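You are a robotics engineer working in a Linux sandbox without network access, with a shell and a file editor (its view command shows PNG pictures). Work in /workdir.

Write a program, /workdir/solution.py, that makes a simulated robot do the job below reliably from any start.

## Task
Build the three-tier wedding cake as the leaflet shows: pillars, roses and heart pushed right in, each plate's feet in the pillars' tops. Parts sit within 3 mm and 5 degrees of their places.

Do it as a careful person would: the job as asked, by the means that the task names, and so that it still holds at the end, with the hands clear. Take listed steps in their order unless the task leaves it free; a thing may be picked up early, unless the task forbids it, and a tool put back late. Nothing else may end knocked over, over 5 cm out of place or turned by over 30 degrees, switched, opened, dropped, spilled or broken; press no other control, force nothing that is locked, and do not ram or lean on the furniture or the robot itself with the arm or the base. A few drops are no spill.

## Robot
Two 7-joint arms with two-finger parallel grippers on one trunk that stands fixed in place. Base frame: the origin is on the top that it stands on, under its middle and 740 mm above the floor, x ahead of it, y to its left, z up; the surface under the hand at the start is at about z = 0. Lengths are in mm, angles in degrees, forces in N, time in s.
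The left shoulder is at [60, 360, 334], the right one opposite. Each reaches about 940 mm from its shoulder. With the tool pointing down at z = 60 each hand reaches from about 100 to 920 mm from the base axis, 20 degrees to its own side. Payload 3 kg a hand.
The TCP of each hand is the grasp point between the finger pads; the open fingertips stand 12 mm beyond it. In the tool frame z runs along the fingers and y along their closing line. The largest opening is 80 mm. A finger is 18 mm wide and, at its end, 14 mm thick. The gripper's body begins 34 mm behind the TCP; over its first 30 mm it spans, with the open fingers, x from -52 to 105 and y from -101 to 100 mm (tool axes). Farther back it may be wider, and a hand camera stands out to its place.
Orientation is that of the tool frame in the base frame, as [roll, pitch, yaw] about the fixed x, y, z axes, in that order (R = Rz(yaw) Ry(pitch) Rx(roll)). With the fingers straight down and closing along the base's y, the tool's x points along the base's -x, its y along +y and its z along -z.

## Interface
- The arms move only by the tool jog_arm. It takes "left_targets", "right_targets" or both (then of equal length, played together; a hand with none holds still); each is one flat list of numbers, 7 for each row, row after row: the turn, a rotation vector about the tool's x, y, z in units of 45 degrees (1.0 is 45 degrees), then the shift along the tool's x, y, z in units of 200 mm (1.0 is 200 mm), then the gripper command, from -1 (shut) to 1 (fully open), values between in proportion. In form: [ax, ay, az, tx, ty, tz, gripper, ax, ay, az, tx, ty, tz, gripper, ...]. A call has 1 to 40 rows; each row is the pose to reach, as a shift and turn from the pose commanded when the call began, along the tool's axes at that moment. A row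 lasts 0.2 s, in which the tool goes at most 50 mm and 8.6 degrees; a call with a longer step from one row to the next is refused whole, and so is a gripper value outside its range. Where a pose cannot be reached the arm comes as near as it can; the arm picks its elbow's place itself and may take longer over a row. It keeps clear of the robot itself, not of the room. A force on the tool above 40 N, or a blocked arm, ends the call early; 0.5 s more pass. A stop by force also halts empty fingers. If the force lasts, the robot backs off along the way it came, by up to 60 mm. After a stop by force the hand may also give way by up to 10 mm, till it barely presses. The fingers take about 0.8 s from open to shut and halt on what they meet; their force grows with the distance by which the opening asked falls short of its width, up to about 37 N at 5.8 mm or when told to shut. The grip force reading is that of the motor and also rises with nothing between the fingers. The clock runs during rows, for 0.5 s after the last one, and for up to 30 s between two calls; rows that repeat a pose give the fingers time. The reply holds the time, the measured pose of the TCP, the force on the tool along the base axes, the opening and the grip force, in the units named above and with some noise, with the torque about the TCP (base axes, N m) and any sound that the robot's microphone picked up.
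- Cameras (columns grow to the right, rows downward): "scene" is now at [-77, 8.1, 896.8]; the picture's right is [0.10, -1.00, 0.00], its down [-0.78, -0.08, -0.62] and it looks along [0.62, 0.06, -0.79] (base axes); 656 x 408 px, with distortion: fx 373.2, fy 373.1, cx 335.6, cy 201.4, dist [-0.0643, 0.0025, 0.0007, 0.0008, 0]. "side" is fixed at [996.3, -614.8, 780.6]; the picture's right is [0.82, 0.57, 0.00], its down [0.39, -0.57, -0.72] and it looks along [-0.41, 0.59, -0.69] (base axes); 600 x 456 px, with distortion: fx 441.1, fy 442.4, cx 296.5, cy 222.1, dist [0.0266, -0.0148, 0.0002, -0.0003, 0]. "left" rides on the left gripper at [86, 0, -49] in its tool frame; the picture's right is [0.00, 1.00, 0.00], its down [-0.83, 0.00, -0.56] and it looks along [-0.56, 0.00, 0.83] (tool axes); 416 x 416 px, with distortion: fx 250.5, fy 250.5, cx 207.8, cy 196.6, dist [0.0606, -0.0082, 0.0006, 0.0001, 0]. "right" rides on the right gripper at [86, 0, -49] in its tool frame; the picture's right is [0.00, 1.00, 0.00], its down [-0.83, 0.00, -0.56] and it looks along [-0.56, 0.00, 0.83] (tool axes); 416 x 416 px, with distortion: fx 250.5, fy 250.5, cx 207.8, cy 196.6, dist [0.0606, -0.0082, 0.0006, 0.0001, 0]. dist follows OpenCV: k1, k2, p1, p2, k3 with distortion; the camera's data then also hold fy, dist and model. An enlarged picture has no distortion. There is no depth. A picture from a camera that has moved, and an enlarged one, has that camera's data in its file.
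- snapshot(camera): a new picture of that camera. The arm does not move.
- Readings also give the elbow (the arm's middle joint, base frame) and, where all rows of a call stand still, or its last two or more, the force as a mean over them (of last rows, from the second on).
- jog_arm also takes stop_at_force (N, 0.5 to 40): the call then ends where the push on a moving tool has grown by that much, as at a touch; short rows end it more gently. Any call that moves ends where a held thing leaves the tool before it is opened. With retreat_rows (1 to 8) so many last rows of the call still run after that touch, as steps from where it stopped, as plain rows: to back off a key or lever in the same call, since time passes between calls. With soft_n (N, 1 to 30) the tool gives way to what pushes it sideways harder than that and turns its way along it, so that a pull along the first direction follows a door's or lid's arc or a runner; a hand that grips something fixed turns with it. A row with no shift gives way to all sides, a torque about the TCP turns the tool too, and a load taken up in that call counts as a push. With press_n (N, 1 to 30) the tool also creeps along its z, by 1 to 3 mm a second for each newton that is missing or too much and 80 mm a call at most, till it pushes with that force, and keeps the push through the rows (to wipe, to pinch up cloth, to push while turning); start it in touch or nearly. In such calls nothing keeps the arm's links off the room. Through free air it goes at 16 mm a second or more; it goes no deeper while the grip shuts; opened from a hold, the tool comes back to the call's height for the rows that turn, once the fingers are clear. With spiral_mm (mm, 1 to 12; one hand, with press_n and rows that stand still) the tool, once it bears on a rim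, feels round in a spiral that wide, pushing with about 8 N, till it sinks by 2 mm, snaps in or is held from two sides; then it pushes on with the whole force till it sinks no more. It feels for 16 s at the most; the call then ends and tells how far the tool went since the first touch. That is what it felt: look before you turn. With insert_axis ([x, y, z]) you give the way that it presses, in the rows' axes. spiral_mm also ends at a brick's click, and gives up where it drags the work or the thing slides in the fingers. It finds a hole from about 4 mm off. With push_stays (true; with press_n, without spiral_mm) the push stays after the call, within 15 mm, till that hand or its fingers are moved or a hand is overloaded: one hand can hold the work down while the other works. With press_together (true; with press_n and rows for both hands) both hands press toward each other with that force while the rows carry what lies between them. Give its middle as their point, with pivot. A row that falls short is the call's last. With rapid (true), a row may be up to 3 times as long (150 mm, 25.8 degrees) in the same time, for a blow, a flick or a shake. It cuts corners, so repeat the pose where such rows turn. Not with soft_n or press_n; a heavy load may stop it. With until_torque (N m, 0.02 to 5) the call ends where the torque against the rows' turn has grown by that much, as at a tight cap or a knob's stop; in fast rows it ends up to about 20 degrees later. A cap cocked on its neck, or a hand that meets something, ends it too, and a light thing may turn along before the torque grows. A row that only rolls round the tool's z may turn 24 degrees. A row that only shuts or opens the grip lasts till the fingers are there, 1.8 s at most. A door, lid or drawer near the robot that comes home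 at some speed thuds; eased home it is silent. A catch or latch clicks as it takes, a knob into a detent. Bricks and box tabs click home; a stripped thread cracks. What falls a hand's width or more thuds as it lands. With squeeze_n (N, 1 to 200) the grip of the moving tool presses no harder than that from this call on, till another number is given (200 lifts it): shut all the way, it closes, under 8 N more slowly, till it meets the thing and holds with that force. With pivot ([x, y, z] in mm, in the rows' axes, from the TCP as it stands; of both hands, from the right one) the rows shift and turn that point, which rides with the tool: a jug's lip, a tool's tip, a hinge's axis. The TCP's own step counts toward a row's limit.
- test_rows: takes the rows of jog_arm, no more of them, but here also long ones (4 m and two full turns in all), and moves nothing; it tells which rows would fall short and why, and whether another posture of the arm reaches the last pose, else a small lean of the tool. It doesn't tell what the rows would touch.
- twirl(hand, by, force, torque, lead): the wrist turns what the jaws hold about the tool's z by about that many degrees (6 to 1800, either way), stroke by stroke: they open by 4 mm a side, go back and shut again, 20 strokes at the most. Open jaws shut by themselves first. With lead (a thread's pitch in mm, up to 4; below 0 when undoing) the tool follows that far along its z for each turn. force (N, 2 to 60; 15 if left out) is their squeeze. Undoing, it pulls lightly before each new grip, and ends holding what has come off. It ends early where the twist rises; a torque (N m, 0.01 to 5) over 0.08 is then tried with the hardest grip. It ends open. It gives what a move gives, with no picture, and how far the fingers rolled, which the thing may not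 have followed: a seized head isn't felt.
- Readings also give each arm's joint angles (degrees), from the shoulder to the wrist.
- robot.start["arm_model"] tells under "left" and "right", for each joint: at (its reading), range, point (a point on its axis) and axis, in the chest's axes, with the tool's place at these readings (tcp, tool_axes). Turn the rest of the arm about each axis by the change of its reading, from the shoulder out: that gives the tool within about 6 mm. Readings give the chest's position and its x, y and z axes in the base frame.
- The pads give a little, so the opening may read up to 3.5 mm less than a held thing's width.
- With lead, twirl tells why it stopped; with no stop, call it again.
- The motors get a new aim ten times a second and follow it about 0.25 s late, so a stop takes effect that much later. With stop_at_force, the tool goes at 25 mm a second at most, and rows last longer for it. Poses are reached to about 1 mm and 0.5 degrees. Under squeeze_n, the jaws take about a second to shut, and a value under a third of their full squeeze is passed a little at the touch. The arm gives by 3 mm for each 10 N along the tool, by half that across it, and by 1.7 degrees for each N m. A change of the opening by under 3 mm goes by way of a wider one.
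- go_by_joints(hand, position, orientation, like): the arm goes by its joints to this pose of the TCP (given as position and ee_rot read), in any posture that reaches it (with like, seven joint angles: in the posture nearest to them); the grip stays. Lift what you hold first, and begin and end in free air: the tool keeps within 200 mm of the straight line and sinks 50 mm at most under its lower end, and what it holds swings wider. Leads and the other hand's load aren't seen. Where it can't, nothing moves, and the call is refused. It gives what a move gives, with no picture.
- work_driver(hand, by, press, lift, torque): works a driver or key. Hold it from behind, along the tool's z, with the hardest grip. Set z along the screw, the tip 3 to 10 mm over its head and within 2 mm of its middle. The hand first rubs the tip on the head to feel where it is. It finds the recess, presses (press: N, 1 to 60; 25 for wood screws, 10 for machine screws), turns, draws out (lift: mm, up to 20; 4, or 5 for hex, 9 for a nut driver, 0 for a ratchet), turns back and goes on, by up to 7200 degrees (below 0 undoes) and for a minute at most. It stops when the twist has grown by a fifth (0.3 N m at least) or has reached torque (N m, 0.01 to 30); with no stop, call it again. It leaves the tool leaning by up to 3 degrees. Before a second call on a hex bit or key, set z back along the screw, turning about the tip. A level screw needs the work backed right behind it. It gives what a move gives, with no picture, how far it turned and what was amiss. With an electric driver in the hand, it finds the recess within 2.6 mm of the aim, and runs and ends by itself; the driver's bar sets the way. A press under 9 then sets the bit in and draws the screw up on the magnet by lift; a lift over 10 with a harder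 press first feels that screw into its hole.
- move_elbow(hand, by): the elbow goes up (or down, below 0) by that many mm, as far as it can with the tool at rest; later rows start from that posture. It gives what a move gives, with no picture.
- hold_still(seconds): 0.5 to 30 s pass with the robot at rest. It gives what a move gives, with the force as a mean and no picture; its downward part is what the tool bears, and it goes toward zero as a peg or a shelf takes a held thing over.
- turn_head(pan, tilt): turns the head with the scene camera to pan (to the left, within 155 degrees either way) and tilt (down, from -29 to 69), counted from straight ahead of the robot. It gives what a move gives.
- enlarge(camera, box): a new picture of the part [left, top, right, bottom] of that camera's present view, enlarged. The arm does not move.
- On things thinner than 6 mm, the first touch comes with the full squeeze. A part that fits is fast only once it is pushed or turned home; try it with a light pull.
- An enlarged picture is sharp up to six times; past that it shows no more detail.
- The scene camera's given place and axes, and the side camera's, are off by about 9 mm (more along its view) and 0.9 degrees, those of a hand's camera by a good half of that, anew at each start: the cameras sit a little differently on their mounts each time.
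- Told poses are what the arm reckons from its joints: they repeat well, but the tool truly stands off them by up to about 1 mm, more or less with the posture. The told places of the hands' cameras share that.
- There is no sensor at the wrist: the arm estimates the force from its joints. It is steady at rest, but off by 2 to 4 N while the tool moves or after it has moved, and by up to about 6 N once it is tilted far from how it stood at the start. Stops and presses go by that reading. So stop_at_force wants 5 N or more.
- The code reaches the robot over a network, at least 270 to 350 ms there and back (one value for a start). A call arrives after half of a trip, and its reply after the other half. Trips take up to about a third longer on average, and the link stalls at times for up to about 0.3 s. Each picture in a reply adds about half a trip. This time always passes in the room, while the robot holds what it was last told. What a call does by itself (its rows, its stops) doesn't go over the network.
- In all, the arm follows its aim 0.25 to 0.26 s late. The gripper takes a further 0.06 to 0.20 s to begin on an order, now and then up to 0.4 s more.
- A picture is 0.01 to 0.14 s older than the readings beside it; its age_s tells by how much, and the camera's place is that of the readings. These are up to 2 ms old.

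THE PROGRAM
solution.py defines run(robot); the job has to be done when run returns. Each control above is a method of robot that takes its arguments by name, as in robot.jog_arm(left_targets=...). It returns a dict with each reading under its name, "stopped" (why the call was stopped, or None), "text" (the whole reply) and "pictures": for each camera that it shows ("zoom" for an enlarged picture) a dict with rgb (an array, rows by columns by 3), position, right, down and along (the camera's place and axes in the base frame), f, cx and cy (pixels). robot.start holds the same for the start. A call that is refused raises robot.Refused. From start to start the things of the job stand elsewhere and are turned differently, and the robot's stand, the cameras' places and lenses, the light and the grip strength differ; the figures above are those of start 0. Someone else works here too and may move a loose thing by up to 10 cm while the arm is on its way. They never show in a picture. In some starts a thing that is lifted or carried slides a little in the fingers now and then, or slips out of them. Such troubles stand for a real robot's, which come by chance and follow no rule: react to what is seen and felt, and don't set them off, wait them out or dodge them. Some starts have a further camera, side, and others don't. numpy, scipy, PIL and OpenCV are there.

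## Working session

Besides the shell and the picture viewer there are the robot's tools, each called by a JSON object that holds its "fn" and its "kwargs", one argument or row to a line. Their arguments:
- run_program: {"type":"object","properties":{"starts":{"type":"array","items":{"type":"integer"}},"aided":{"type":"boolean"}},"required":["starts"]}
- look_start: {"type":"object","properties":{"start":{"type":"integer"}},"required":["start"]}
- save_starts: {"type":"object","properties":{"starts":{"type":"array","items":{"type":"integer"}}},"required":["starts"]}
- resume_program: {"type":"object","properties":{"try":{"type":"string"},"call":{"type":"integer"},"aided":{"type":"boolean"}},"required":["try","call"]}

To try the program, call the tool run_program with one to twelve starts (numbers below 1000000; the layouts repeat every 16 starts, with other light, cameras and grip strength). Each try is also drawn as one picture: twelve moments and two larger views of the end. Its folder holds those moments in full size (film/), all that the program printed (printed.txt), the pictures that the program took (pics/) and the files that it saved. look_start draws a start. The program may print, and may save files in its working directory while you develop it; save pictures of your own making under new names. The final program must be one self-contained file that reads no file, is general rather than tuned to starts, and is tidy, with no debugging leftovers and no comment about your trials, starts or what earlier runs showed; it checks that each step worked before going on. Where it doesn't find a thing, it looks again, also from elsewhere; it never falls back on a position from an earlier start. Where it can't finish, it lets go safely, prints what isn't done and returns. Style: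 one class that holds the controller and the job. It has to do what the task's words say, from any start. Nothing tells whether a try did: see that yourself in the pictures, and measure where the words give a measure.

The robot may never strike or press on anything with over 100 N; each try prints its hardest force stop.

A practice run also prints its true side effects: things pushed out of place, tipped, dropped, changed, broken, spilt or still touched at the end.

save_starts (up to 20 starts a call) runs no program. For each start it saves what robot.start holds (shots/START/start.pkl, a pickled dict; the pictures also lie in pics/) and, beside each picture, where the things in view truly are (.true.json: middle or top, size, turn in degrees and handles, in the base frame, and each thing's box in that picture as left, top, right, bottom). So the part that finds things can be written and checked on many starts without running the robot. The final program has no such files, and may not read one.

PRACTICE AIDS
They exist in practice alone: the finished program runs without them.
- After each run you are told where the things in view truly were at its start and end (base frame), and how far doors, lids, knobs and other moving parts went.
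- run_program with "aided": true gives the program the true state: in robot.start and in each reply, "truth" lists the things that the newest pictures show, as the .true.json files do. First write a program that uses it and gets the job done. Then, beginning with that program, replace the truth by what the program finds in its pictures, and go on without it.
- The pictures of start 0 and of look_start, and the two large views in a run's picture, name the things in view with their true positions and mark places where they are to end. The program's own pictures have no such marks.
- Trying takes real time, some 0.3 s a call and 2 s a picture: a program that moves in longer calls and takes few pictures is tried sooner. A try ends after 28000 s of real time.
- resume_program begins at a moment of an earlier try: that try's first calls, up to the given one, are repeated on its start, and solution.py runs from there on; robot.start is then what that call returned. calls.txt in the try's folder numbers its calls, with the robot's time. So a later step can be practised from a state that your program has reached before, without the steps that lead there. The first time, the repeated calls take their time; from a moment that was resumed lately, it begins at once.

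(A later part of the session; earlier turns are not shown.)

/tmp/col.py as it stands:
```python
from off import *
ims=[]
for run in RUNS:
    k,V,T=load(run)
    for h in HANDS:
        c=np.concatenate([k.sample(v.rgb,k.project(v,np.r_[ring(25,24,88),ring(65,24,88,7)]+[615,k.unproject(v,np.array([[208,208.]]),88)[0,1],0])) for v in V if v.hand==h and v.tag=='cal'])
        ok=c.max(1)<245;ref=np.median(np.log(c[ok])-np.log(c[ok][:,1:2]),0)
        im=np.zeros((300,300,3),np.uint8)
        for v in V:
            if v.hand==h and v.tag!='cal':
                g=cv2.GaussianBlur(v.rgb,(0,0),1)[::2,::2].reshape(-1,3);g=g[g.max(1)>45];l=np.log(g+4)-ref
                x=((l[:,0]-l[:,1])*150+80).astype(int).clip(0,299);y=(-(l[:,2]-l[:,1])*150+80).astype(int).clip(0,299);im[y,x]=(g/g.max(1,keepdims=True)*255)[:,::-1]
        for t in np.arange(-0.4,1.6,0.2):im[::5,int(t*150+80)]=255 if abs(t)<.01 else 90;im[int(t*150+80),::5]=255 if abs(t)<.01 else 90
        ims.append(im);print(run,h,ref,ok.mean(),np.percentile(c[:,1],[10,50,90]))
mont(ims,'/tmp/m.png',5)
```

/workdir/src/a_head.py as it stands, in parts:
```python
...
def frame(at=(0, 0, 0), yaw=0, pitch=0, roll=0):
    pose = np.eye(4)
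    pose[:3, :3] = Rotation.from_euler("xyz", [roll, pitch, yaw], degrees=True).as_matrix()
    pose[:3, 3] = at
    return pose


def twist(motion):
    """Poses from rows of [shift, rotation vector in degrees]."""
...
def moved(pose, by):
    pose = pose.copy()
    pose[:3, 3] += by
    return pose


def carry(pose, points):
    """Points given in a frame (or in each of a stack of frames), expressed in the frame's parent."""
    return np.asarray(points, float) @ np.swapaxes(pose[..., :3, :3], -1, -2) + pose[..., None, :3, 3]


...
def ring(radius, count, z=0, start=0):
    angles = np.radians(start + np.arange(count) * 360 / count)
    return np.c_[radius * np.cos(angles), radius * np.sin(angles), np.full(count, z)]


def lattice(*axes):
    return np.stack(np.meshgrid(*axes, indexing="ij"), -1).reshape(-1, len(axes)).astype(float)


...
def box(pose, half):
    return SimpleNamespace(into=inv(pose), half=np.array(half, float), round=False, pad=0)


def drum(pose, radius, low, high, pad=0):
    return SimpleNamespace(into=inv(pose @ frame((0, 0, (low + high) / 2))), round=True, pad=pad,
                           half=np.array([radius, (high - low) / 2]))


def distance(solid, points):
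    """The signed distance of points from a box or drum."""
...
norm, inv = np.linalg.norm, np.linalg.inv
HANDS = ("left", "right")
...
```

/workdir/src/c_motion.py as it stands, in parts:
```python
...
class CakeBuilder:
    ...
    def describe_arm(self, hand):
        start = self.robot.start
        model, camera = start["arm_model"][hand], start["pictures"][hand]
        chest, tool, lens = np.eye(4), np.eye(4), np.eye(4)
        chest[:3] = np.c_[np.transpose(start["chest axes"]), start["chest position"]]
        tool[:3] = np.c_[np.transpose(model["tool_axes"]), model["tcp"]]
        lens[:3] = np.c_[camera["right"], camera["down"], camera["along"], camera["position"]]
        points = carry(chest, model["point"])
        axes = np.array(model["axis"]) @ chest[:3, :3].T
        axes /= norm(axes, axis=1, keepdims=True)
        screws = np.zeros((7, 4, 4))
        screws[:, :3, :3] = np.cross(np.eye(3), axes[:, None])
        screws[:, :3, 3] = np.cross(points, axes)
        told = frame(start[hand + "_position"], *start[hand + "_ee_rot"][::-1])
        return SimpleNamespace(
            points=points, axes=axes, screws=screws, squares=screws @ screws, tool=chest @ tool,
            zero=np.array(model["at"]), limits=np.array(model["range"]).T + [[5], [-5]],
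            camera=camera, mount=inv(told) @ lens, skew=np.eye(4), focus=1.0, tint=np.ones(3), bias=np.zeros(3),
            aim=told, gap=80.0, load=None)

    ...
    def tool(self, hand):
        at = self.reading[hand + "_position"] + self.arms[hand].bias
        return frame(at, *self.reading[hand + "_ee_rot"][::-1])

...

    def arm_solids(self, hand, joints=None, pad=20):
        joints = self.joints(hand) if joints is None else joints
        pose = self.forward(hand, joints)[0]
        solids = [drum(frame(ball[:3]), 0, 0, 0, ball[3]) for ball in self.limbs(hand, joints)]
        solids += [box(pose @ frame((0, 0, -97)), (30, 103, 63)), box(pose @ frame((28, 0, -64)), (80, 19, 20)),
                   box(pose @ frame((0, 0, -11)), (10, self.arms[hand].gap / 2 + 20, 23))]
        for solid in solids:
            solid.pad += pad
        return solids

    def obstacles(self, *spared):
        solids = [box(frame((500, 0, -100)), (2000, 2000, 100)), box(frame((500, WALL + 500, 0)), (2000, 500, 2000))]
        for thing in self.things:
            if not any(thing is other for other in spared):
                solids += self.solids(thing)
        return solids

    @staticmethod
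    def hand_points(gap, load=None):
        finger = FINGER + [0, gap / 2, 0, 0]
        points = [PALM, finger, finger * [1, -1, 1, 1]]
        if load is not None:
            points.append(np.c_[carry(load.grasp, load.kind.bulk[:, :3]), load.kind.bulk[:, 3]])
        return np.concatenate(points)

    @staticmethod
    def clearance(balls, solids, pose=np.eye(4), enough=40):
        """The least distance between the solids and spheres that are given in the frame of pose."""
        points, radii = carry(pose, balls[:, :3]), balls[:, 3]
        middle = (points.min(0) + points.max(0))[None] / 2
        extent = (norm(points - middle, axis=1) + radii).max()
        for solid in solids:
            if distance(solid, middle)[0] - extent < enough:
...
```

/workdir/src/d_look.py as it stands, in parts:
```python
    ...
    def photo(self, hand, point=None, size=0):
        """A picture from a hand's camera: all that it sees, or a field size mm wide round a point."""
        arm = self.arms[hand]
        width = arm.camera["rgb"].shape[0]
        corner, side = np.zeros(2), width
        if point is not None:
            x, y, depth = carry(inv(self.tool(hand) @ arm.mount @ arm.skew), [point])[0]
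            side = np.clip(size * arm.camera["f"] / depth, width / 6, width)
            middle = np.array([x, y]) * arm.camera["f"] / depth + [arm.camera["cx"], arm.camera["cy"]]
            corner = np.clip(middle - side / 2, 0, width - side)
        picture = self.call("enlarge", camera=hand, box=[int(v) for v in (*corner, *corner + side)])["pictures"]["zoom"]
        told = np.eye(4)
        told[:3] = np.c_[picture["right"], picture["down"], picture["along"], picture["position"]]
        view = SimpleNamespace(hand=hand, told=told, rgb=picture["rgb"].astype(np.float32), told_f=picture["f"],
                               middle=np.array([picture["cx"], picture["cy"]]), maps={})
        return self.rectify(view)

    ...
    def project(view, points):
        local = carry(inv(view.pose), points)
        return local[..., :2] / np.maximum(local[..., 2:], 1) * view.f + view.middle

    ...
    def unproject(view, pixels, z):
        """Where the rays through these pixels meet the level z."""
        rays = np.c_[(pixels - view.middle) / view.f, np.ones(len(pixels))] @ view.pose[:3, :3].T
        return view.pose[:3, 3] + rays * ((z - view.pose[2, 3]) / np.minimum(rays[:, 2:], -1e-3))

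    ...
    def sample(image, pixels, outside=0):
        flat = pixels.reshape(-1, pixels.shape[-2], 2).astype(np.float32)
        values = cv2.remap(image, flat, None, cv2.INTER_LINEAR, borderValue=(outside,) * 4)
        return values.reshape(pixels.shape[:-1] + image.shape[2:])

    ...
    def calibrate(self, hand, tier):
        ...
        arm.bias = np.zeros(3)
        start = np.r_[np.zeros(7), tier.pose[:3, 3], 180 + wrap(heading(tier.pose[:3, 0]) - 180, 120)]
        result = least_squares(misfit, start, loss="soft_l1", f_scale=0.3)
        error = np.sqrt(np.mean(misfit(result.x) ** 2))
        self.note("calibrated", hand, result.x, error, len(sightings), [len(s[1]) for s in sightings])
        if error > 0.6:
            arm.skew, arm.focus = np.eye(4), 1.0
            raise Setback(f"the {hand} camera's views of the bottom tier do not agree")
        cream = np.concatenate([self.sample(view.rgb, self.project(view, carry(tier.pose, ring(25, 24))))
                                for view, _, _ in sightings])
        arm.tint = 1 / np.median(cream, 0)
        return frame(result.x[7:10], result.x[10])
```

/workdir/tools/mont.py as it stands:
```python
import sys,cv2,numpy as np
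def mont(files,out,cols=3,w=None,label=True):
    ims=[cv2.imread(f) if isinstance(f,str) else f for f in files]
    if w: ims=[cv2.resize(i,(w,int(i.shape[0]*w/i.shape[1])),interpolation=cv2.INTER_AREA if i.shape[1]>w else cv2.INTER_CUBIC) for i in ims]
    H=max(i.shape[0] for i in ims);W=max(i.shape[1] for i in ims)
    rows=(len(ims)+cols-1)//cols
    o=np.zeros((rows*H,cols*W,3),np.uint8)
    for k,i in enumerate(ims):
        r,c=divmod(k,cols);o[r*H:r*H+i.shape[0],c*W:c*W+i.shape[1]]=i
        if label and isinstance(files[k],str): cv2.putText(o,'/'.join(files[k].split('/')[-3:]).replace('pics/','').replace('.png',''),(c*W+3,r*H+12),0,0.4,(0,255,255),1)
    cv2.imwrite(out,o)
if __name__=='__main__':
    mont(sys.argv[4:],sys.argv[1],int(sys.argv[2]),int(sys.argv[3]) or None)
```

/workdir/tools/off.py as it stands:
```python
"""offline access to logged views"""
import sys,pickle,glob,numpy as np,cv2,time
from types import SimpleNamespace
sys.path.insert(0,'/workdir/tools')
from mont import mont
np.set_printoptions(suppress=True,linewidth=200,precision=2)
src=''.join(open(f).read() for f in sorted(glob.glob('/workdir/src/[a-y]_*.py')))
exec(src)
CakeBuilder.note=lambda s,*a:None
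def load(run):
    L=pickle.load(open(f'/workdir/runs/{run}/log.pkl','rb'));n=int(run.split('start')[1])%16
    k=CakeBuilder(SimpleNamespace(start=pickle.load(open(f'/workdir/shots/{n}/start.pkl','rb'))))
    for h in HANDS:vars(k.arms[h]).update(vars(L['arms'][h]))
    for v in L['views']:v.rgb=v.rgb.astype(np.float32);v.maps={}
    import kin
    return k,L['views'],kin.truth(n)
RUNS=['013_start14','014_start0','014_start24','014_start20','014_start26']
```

View /tmp/m.png

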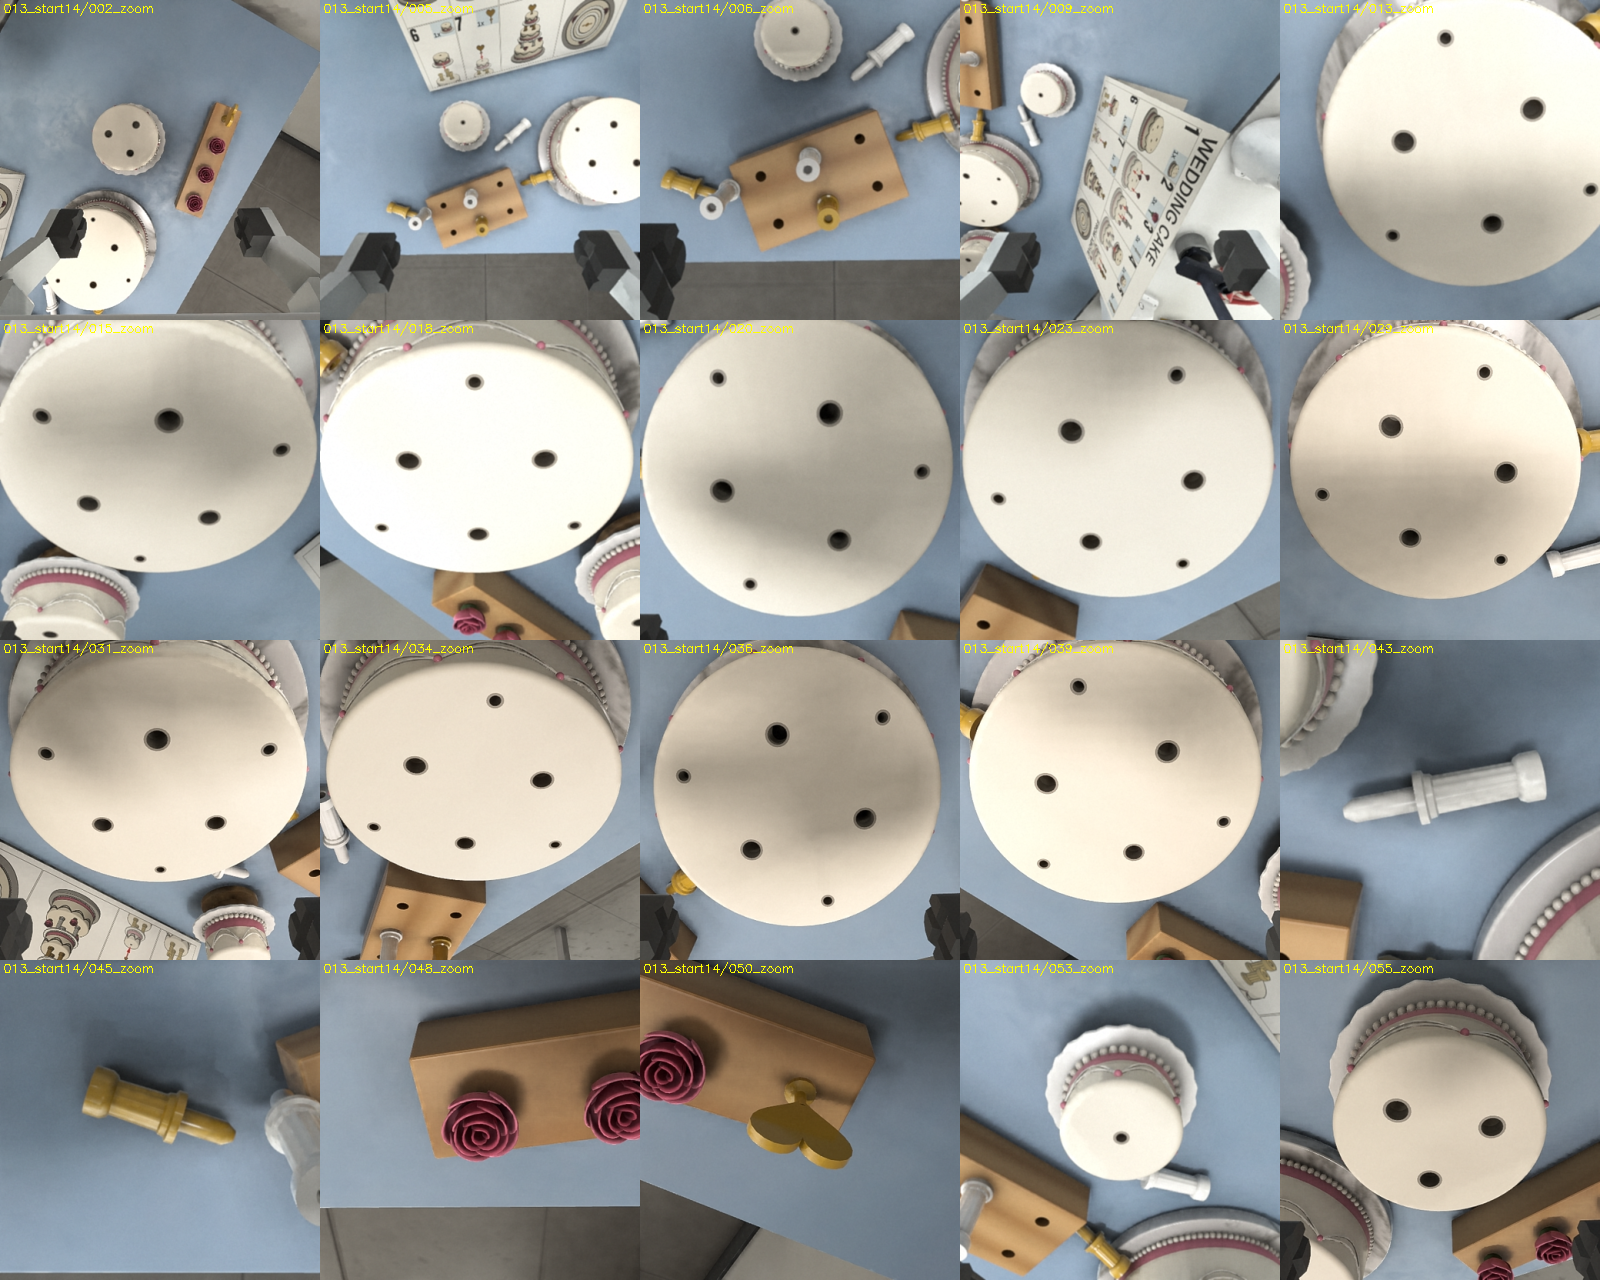

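```bash
cd /workdir; rm /tmp/m.png; PYTHONPATH=$PYTHONPATH:tools python3 /tmp/col.py
```

```text
013_start14 left [ 0.06  0.   -0.1 ] 0.7083333333333334 [157.06 223.98 245.06]
013_start14 right [ 0.03  0.   -0.08] 0.7125 [162.8  224.88 254.69]
014_start0 left [ 0.05  0.   -0.1 ] 1.0 [142.07 186.81 209.27]
014_start0 right [ 0.02  0.   -0.09] 1.0 [153.72 183.74 205.14]
014_start24 left [ 0.06  0.   -0.11] 0.675 [191.23 225.97 240.78]
014_start24 right [ 0.03  0.   -0.13] 0.9375 [187.15 219.25 235.15]
014_start20 left [ 0.08  0.   -0.13] 1.0 [156.   175.34 202.7 ]
014_start20 right [ 0.08  0.   -0.11] 0.7375 [173.15 203.95 235.  ]
014_start26 left [ 0.07  0.   -0.13] 1.0 [166.46 185.46 206.61]
014_start26 right [ 0.09  0.   -0.14] 1.0 [168.88 189.38 210.01]
```

View /tmp/m.png

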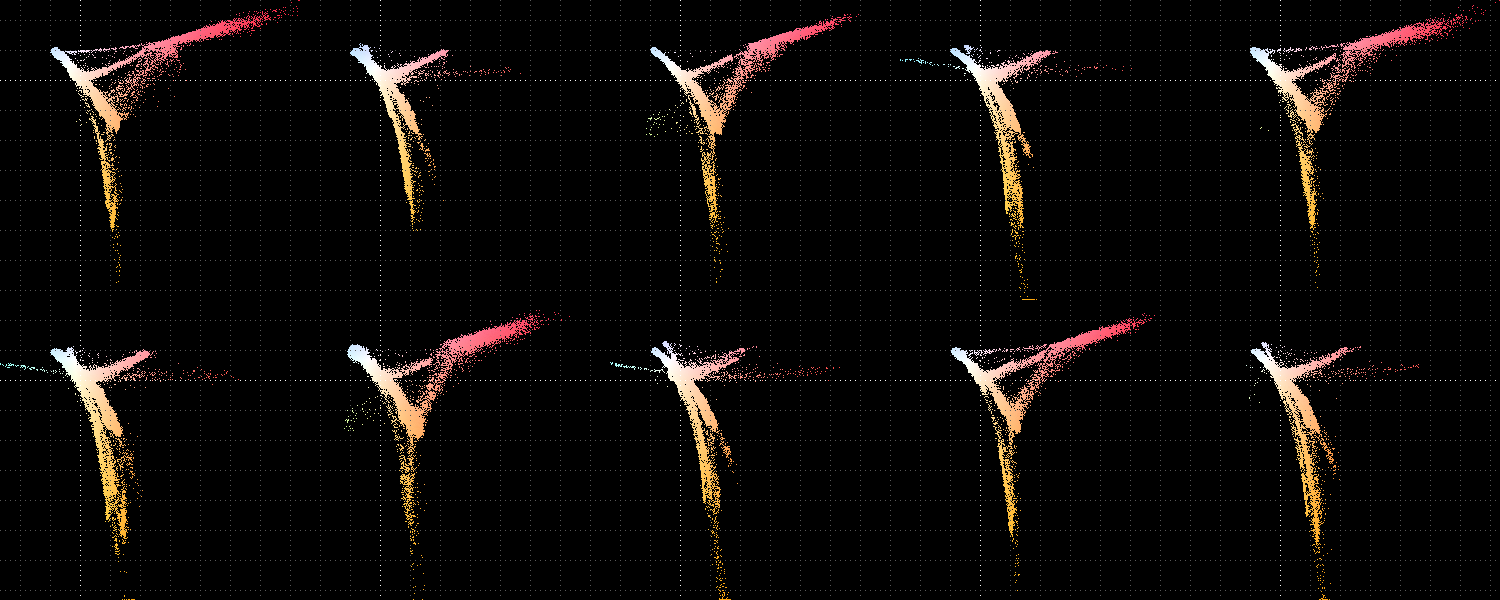

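```bash
cd /workdir; cat > src/b_kinds.py <<'E'


def turned(*profile, at=(0, 0, 0)):
    """A convex solid of revolution about z from pairs of height and radius, as its corner points."""
    return np.concatenate([ring(radius, 20 if radius < 30 else 48, z) for z, radius in profile]) + at


def slab(pose, half):
    return carry(pose, lattice(*[(-size, size) for size in half]))


def kind(name, colour, pieces, solids, stances, **more):
    """What is known of a sort of thing: convex pieces for its outline, solids for its bulk, the ways it can rest."""
    corners = np.concatenate(pieces)
    chance = np.random.default_rng(0)
    sizes = np.array([np.sort(np.ptp(piece, axis=0))[1:].prod() for piece in pieces])
    chosen = [pieces[i] for i in chance.choice(len(pieces), 60, p=sizes / sizes.sum())]
    core = np.array([chance.dirichlet((0.7, 0.7, 0.7)) @ chance.choice(piece, 3, replace=False) for piece in chosen])
    extent = np.sort(np.ptp(corners, axis=0))
    return SimpleNamespace(**{"marks": [], **more}, name=name, colour=colour, pieces=pieces, solids=solids, core=core,
                           stances=stances, middle=core.mean(0), width=extent[1], length=extent[2])


def peg_part(name, colour, pieces, peg, lying, symmetry=1, **more):
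    """A part with a peg: it stands in its block or on its tip, or lies on the table."""
    bulk = np.array([(0, 0, z, np.hypot(*piece[:, :2].T).max()) for piece in pieces for z in np.unique(piece[:, 2])])
    solids = [drum(np.eye(4), np.hypot(*piece[:, :2].T).max(), piece[:, 2].min(), piece[:, 2].max()) for piece in pieces]
    stances = [frame((0, 0, z), yaw) for z in (BLOCK_HEIGHT - peg, 0) for yaw in range(0, 180, 180 // symmetry)]
    stances += [frame((0, 0, lying[0]), yaw, 0, lying[1]) for yaw in range(0, 360, 12)]
    points = np.concatenate([ring(radius, 6, z) for _, _, z, radius in bulk])
    return kind(name, colour, pieces, solids, stances, peg=peg, bulk=np.c_[points, np.ones(len(points))],
                height=bulk[:, 2].max(), **more)


def pillar(name, colour, peg, height):
    pieces = [turned((0, 3), (6, 5.9), (peg, 5.9)), turned((peg, 13), (peg + 4.5, 13)),
              turned((peg + 4.5, 10.5), (peg + 8.5, 10.5)), turned((peg + 8.5, 9), (height - 11, 9)),
              turned((height - 12, 9), (height - 8, 12), (height, 12))]
    return peg_part(name, colour, pieces, peg, (13.5, 91), marks=[ring(4.6, 20, height)], hold=height - 17,
                    thickness=17.5, squeeze=14)


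def tier(name, radius, height, plate, top, holes, base=4):
    """A cake of this radius and height on a plate; top is the height of its top where it waits."""
    pieces = [turned((-height, radius), (-4, radius), (0, radius - 4)), turned((-height - base, plate), (-height, plate))]
    solids = [drum(np.eye(4), radius + 2, -height, 0), drum(np.eye(4), plate, -height - base, -height)]
    return kind(name, "pale", pieces, solids, [frame((0, 0, top), 180)], radius=radius, plate=plate, top=top,
                holes=holes, height=height + base)


def block(name, half):
    return kind(name, "wood", [slab(frame(), half)], [box(frame(), half)],
                [frame((0, 0, half[2]), yaw) for yaw in range(0, 180, 6)])


BLOCK_HEIGHT, RISER_HEIGHT, FOOT_LENGTH, ROSE_CIRCLE = 44, 36, 7, 79
BOTTOM = tier("bottom tier", 100, 76, 122, 88, holes=48, base=12)
MIDDLE = tier("middle tier", 63, 55, 79, 95, holes=32)
TOP = tier("top tier", 37.5, 45, 53, 85, holes=0)
TALL = pillar("tall pillar", "pale", 36, 96)
SHORT = pillar("short pillar", "gold", 28, 73)
ROSE = peg_part("rose", "rose", [turned((0, 1.5), (3, 3), (22, 3)), turned((22, 8), (27, 9)),
                                 turned((27, 9), (35, 14.5), (43, 16), (47, 14), (49, 8))],
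                22, (3, 72), hold=43, thickness=32, squeeze=10)
LOBE = turned((-2.75, 12.5), (2.75, 12.5))[:, [0, 2, 1]] + (11.5, 0, 62.5)
HALF_HEART = np.r_[LOBE, [(0, -2.75, 36), (0, 2.75, 36)]]
HEART = peg_part("heart", "gold", [turned((0, 1.5), (3, 3), (40, 3)), turned((22, 8), (25, 8), (27, 4)),
                                   HALF_HEART, HALF_HEART * (-1, 1, 1)],
                 22, (10, 95), symmetry=15, hold=63, thickness=5, squeeze=14)
PILLAR_BLOCK = block("pillar block", (95, 55, BLOCK_HEIGHT / 2))
FLOWER_BLOCK = block("flower block", (125, 30, BLOCK_HEIGHT / 2))
BOARD = frame((30, 0, 133), 0, -26.5), (1.5, 210, 148.5)
LEAFLET = kind("leaflet", "pale", [slab(*BOARD)], [box(*BOARD), box(frame((-55, 0, 100)), (45, 160, 100))],
               [frame(yaw=yaw) for yaw in range(-45, 46, 5)])
E
cat > src/e_fit.py <<'E'

    # ---------------------------------------------------------------- finding shapes in pictures

    @staticmethod
    def solids(thing):
        into = inv(thing.pose)
        return [SimpleNamespace(**{**vars(solid), "into": solid.into @ into}) for solid in thing.kind.solids]

    def colour(self, view, name):
        """How much each pixel has the named colour, from 0 to 1, judged against the cake's icing."""
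        if name not in view.maps:
            light = np.log(cv2.GaussianBlur(view.rgb, (0, 0), 0.8) + 4) - self.arms[view.hand].icing
            red, blue = light[..., 0] - light[..., 1], light[..., 2] - light[..., 1]
            margins = {
                "table": [(blue - red - 0.24) / 0.1],
                "pale": [(0.24 - blue + red) / 0.1, (0.1 - red) / 0.08, (blue + 0.12) / 0.08, (light[..., 1] + 0.65) / 0.25],
                "wood": [(red - 0.11) / 0.08, (-0.12 - blue) / 0.1, (red + 0.52 * blue) / 0.05],
                "gold": [(-0.2 - blue) / 0.16, (-0.5 * blue - red) / 0.05, (red + 0.02) / 0.05],
                "rose": [np.maximum(np.minimum(red - 0.42, blue), np.minimum(-0.03 - red, -0.1 - blue)) / 0.15]}[name]
            view.maps[name] = np.clip(np.min(margins, 0) + 0.5, 0, 1).astype(np.float32)
        return view.maps[name]

    def edges(self, view, name, blur):
        """At one scale: the picture's gradient tensor, and the gradient of the named colour."""
        def slopes(image):
            image = cv2.GaussianBlur(image, (0, 0), blur) * (blur * 2.5 / 8)
            return cv2.Sobel(image, -1, 1, 0), cv2.Sobel(image, -1, 0, 1)

        if blur not in view.maps:
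            x, y = slopes(np.log(view.rgb + 25))
            view.maps[blur] = np.dstack([(x * x).sum(2), (x * y).sum(2), (y * y).sum(2)])
        if (name, blur) not in view.maps:
            view.maps[name, blur] = np.dstack(slopes(self.colour(view, name)))
        return view.maps[blur], view.maps[name, blur]

    def visible(self, view, points, solids):
        """Which points lie inside the picture with nothing in front of them."""
        pixels = self.project(view, points)
        seen = ((pixels > 3) & (pixels < view.rgb.shape[0] - 4)).all(1)
        rays = view.pose[:3, 3] - points
        reach = norm(rays, axis=1).min()
        steps = np.r_[1.5, np.arange(5, 40, 5), np.arange(40, reach - 35, 9)][:, None, None]
        sight = points + steps * rays / norm(rays, axis=1, keepdims=True)
        bundle = sight.mean(1)
        girth = norm(sight - bundle[:, None], axis=2).max(1)
        for solid in solids + view.grippers:
            near = distance(solid, bundle) < girth
            if near.any():
                seen &= distance(solid, sight[near].reshape(-1, 3)).reshape(-1, len(points)).min(0) > 0
        return seen

    def outline(self, view, sort, pose, solids):
        """Visible points on a thing's outline, in its own frame, with their outward normals in the picture."""
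        marks = [mark for mark in sort.marks if carry(inv(pose), [view.pose[:3, 3]])[0, 2] > mark[0, 2] + 30]
        hulls = []
        for piece in sort.pieces + marks:
            pixels = self.project(view, carry(pose, piece))
            order = cv2.convexHull(pixels.astype(np.float32), returnPoints=False)[:, 0]
            order = np.r_[order, order[0]]
            along = np.diff(pixels[order], axis=0)
            normals = along[:, ::-1] * (1, -1) / (norm(along, axis=1, keepdims=True) + 1e-9)
            hulls.append((piece[order], np.r_[0, np.cumsum(norm(along, axis=1))], normals,
                          (normals * pixels[order[:-1]]).sum(1)))
        spacing = sum(hull[1][-1] for hull in hulls) / 220
        points, outward = [], []
        for i, (corners, lengths, normals, _) in enumerate(hulls):
            stations = np.arange(spacing / 2, lengths[-1], spacing)
            spots = np.column_stack([np.interp(stations, lengths, column) for column in corners.T])
            normals = normals[np.searchsorted(lengths, stations) - 1]
            beyond = self.project(view, carry(pose, spots)) + 0.7 * normals
            free = np.ones(len(spots), bool)
            for j, hull in enumerate(hulls[:len(sort.pieces)]):
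                if j != i and i < len(sort.pieces):
                    free &= (beyond @ hull[2].T - hull[3]).max(1) > 0
            points.append(spots[free])
            outward.append(normals[free] * (1 if i < len(sort.pieces) else -1))
        points, outward = np.concatenate(points), np.concatenate(outward)
        seen = self.visible(view, carry(pose, points), solids)
        return points[seen], outward[seen]

    def match(self, view, sort, poses, outline, blur):
        """How well the outline lies on edges of the picture, for each of the poses."""
        points, (x, y) = outline[0], outline[1].T
        pixels = self.project(view, carry(poses, points))
        tensor, slope = (self.sample(image, pixels) for image in self.edges(view, sort.colour, blur))
        across = tensor[..., 0] * x * x + 2 * tensor[..., 1] * x * y + tensor[..., 2] * y * y
        across, along = np.sqrt(np.abs([across, tensor[..., 0] + tensor[..., 2] - across]))
        edge = across / (across + 0.15) - along / (along + 0.15)
        return (edge - 0.5 * (slope[..., 0] * x + slope[..., 1] * y)).mean(-1)

    def fit(self, sort, pose, views, spread, solids, axes=np.eye(4), rounds=10):
        """The pose near the given one at which a thing's outline suits the pictures best, and how well it does.

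        spread says by how much the pose may be off: three shifts and three turns, in the given axes.
        """
        pivot = axes.copy()
        pivot[:3, 3] = carry(pose, [sort.middle])[0]
        local, spread = inv(pivot) @ pose, np.array(spread, float)
        mean, shape = np.zeros(6), np.eye(6)
        for step in range(rounds):
            if step % 3 == 0:
                outlines = [self.outline(view, sort, pivot @ twist(mean * spread) @ local, solids) for view in views]
                seen = [(view, outline) for view, outline in zip(views, outlines) if len(outline[0]) > 15]
                if not seen:
                    return pose, 0.0
            trials = mean + self.random.standard_normal((300 if step < 2 else 120, 6)) @ shape.T
            poses = pivot @ twist(trials * spread) @ local
            scores = -0.002 * (trials ** 2).sum(1)
            for view, outline in seen:
                scatter = np.median(self.project(view, carry(poses[:30], outline[0][::8])).std(0).max(1))
                blur = 2 ** int(np.clip(np.log2(scatter + 1e-9) - 0.5, 0, 3))
                scores += self.match(view, sort, poses, outline, blur) / len(seen)
            best = trials[np.argsort(-scores)[:16]]
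            mean = best.mean(0)
            shape = np.linalg.cholesky(0.9 * np.cov(best.T) + 0.2 * shape @ shape.T + 1e-9 * np.eye(6))
        pose = pivot @ twist(mean * spread) @ local
        return pose, self.quality(sort, pose, views, solids)

    def quality(self, sort, pose, views, solids):
        """How surely the pictures show the thing at this pose: near 0 for not at all, over 0.4 for plainly."""
        marks = []
        for view in views:
            outline, core = self.outline(view, sort, pose, solids), carry(pose, sort.core)
            core = core[self.visible(view, core, solids)]
            if len(outline[0]) > 15 and len(core) > 5:
                filled = self.sample(self.colour(view, sort.colour), self.project(view, core)).mean()
                marks.append(self.match(view, sort, pose[None], outline, 1.5)[0] * min(1, filled / 0.7))
        return float(np.mean(marks)) if marks else 0.0

    def search(self, sort, view, count=1, levels=(0,), spared=()):
        """Up to count things of a sort in a picture, beside those known already: (quality, pose), best first."""
        solids = self.obstacles(*spared)[2:]
        mask = self.colour(view, sort.colour)
        scale = view.f / (view.pose[2, 3] - 40)
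        stride = max(1, int(sort.width * scale / 7))
        pixels = np.argwhere(cv2.blur(mask, (stride, stride))[::stride, ::stride] > 0.4)[:, ::-1] * stride
        small = cv2.resize(mask, None, fx=0.25, fy=0.25, interpolation=cv2.INTER_AREA)
        standout = mask - 0.8 * cv2.resize(cv2.GaussianBlur(small, (0, 0), 0.1 * sort.width * scale), mask.shape)
        guesses = []
        for level, stance in product(levels, sort.stances if len(pixels) else []):
            middle = carry(stance, [sort.middle])[0]
            shifts = self.unproject(view, pixels, middle[2] + level) - middle
            shifts = shifts[(np.abs(shifts[:, :2] + middle[:2] - (560, 40)) < (400, 640)).all(1)]
            spots = shifts + middle
            for solid in solids:
                free = distance(solid, spots) > 0
                shifts, spots = shifts[free], spots[free]
            if len(shifts):
                scores = self.sample(standout, self.project(view, carry(stance, sort.core) + shifts[:, None])).mean(1)
                guesses += [(scores[i], moved(stance, shifts[i])) for i in np.argsort(-scores)[:25] if scores[i] > 0.1]
        tried, found = [], []
        for _, pose in sorted(guesses, key=lambda guess: -guess[0]):
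            spot = carry(pose, [sort.middle])[0]
            if len(tried) < 4 * count + 2 and not any(
                    norm(spot - other) < 0.8 * sort.width and pose[:3, 2] @ axis > 0.5 for other, axis in tried):
                tried.append((spot, pose[:3, 2]))
                size, lying = 2 + sort.width / 14, pose[2, 2] < 0.7
                turn = 6 * (lying or len(sort.stances) > 1 and not np.allclose(sort.stances[1][:3, :3], np.eye(3)))
                found.append(self.fit(sort, pose, [view], (size, size, 0, 0, 0, turn), solids, rounds=7)[::-1])
        kept = []
        for mark, pose in sorted(found, key=lambda entry: -entry[0]):
            pixel = self.project(view, carry(pose, [sort.middle]))
            if all(norm(pixel - self.project(view, carry(other, sort.core)), axis=1).min() > 0.4 * sort.width * scale
                   for _, other in kept):
                kept.append((mark, pose))
        return kept[:count]
E
python3 - <<'E'
s=open('src/c_motion.py').read()
s=s.replace("tint=np.ones(3)","icing=np.log([210, 200, 180])")
s=s.replace('''        solids += [box(pose @ frame((0, 0, -97)), (30, 103, 63)), box(pose @ frame((28, 0, -64)), (80, 19, 20)),
                   box(pose @ frame((0, 0, -11)), (10, self.arms[hand].gap / 2 + 20, 23))]
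''','''        solids += self.gripper_solids(pose, self.arms[hand].gap) + [box(pose @ frame((90, 0, -66)), (18, 16, 18))]
''')
s=s.replace('''    def arm_solids(''','''    @staticmethod
    def gripper_solids(pose, gap):
        parts = [((0, 0, -42), (21, 100, 8)), ((0, 0, -105), (30, 103, 55)), ((-41, 0, -64), (12, 19, 20))]
        for side in (1, -1):
            parts += [((0, side * (gap / 2 + 7), 3), (9.5, 7.5, 10)), ((0, side * (gap / 2 + 14), -20), (10, 12, 14))]
        return [box(pose @ frame(at), half) for at, half in parts]

    def arm_solids(''')
open('src/c_motion.py','w').write(s)
s=open('src/d_look.py').read()
s=s.replace('''maps={})
''','''maps={}, grippers=[
                solid for side in HANDS
                for solid in self.gripper_solids(self.tool(side), self.reading[side + "_finger_gap"])])
''')
s=s.replace('''        cream = np.concatenate([self.sample(view.rgb, self.project(view, carry(tier.pose, ring(25, 24))))
                                for view, _, _ in sightings])
        arm.tint = 1 / np.median(cream, 0)
''','''        spots = carry(tier.pose, np.r_[ring(25, 24), ring(65, 24)])
        icing = np.concatenate([self.sample(view.rgb, self.project(view, spots)) for view, _, _ in sightings])
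        arm.icing = np.log(icing[icing.max(1) <= min(245, np.median(icing.max(1)))] + 4).mean(0)
''')
open('src/d_look.py','w').write(s)
s=open('tools/off.py').read()
s=s.replace("    import kin\n","""    for v in L['views']:
        if not hasattr(v,'grippers'):v.grippers=k.gripper_solids(moved(v.tool,k.arms[v.hand].bias*(v.tag in('survey','leaf','cal'))),80)
    if hasattr(L['arms']['left'],'tint'):
      for h in HANDS:
        c=np.concatenate([k.sample(v.rgb,k.project(v,np.r_[ring(25,24,88),ring(65,24,88,7)]+[615,k.unproject(v,np.array([[208,208.]]),88)[0,1],0])) for v in L['views'] if v.hand==h and v.tag=='cal'])
        k.arms[h].icing=np.log(c[c.max(1)<=min(245,np.median(c.max(1)))]+4).mean(0)
    import kin
""")
s+='''
def draw(k,v,items,z=1.5):
    im=cv2.resize(v.rgb.astype(np.uint8)[:,:,::-1],None,fx=z,fy=z,interpolation=cv2.INTER_CUBIC)
    for sort,pose,label,solids in items:
        p,n=k.outline(v,sort,pose,solids)
        if len(p)==0:continue
        u=(k.project(v,carry(pose,p))+0.5)*z-0.5
        for x,y in u:im[int(round(y)),int(round(x))]=(0,255,0) if z<2 else (255,0,255)
        if label:cv2.putText(im,label,tuple(u.max(0).astype(int)),0,0.4,(0,255,255))
    return im
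KN={'bottom':BOTTOM,'middle':MIDDLE,'top cake':TOP,'white':TALL,'gold':SHORT,'rose':ROSE,'heart':HEART,'pillar block':PILLAR_BLOCK,'flower block':FLOWER_BLOCK,'leaflet':LEAFLET}
def err(sort,pose,T):
    key=[a for a,b in KN.items() if b is sort][0];C=np.concatenate(sort.pieces);c=carry(pose,[(C.min(0)+C.max(0))/2])[0]
    if sort is LEAFLET:c=pose[:3,3]
    e=[(norm((c-t['centre'])[:2]),c-t['centre'],t) for t in T if key in t['name']]
    return min(e,key=lambda x:x[0])[1:] if e else (np.full(3,np.nan),{'tilt':-1,'yaw':0})
'''
open('tools/off.py','w').write(s)
E
cat > /tmp/t1.py <<'E'
from off import *
ims=[]
for run in RUNS:
    k,V,T=load(run);items={i:[] for i in range(4)};print(run)
    for sort,i,n in((BOTTOM,1,1),(MIDDLE,0,1),(LEAFLET,3,1),(TOP,1,1),(PILLAR_BLOCK,1,1),(FLOWER_BLOCK,0,1),(ROSE,0,3),(HEART,0,1),(TALL,1,3),(SHORT,1,3)):
        t=time.time();F=k.search(sort,V[i],n+1);t=time.time()-t;o=[]
        for j,(q,pose) in enumerate(F):
            e,tr=err(sort,pose,T);o.append('%.2f e%.0f%s'%(q,norm(e[:2]),'' if (pose[2,2]>.7)==(tr['tilt']<30) else '!'))
            if j<n:items[i].append((sort,pose,'%.2f'%q,k.obstacles()[2:]))
        for q,pose in F[:n]:k.things.append(SimpleNamespace(kind=sort,pose=pose))
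        print('   %-13s %.1fs'%(sort.name,t),o)
    if len(ims)<6:ims+=[draw(k,V[i],items[i],1.25) for i in(0,1,3)]
mont(ims,'/tmp/m.png',3)
E
rm -f /tmp/m.png; PYTHONPATH=$PYTHONPATH:tools python3 /tmp/t1.py
```

```text
013_start14
   bottom tier   0.1s ['0.78 enan', '0.26 enan']
   middle tier   0.1s ['0.81 e3', '0.14 e385']
   leaflet       0.2s ['0.57 e326', '0.15 e233']
   top tier      0.1s ['0.83 e0', '0.49 e338']
   pillar block  0.1s ['0.65 e2']
   flower block  0.2s ['0.55 enan', '0.01 enan']
   rose          0.2s ['0.82 e1', '0.82 e1', '0.77 e1']
   heart         0.2s ['0.58 e9', '0.07 e531!']
   tall pillar   2.7s ['0.73 e2', '0.71 e2', '0.49 e366', '0.45 e200!']
   short pillar  0.5s ['0.59 e0', '0.54 e1', '0.48 e1']
014_start0
   bottom tier   0.1s ['0.85 e1', '0.16 e507']
   middle tier   0.1s ['0.87 e2', '0.22 e490']
   leaflet       0.2s ['0.59 e691', '0.58 e1']
   top tier      0.1s ['0.87 e1', '0.43 e198']
   pillar block  0.1s ['0.66 e7']
   flower block  0.2s ['0.65 enan', '0.01 enan']
   rose          0.1s ['0.81 e1', '0.78 e1', '0.78 e1', '0.00 e467!']
   heart         0.1s ['0.56 e11']
   tall pillar   2.4s ['0.76 e3', '0.69 e3', '0.68 e3', '0.50 e269!']
   short pillar  0.4s ['0.58 e1', '0.58 e1', '0.55 e1', '0.00 e48!']
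014_start24
   bottom tier   0.1s ['0.79 e3', '0.34 e478']
   middle tier   0.1s ['0.81 e2']
   leaflet       0.2s ['0.57 e345', '0.56 e3']
   top tier      0.1s ['0.83 e3', '0.44 e219']
   pillar block  0.1s ['0.69 e1']
   flower block  0.3s ['0.55 enan', '0.00 enan']
   rose          0.2s ['0.82 e1', '0.78 e2', '0.75 e1']
   heart         0.2s ['0.62 e13', '0.40 e431']
   tall pillar   2.5s ['0.78 e0', '0.70 e1', '0.65 e1', '0.57 e302!']
   short pillar  0.5s ['0.62 e2', '0.61 e2', '0.54 e1']
014_start20
   bottom tier   0.1s ['0.76 e2', '0.28 e548']
   middle tier   0.1s ['0.73 e2', '0.27 e463']
   leaflet       0.2s ['0.44 e265', '0.41 e3']
   top tier      0.1s ['0.79 e1', '0.28 e197']
   pillar block  0.1s ['0.64 enan']
   flower block  0.3s ['0.48 enan', '0.04 enan']
   rose          0.2s ['0.80 e1', '0.79 e1', '0.76 e1']
   heart         0.2s ['0.61 e15']
   tall pillar   2.9s ['0.81 e2', '0.73 e2', '0.67 e5', '0.54 e198!']
   short pillar  0.5s ['0.60 e1', '0.60 e1', '0.59 e1']
014_start26
   bottom tier   0.1s ['0.86 enan', '0.25 enan']
   middle tier   0.1s ['0.78 e1', '0.20 e381']
   leaflet       0.2s ['0.38 e19', '0.27 e555']
   top tier      0.1s ['0.86 e1', '0.36 e206']
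   pillar block  0.1s ['0.63 e5']
   flower block  0.2s ['0.62 enan']
   rose          0.2s ['0.82 e1', '0.76 e1', '0.76 e0']
   heart         0.1s ['0.55 e10']
   tall pillar   2.3s ['0.79 e1', '0.72 e1', '0.71 e4', '0.53 e281']
   short pillar  0.5s ['0.62 e2', '0.60 e1', '0.58 e1']
```

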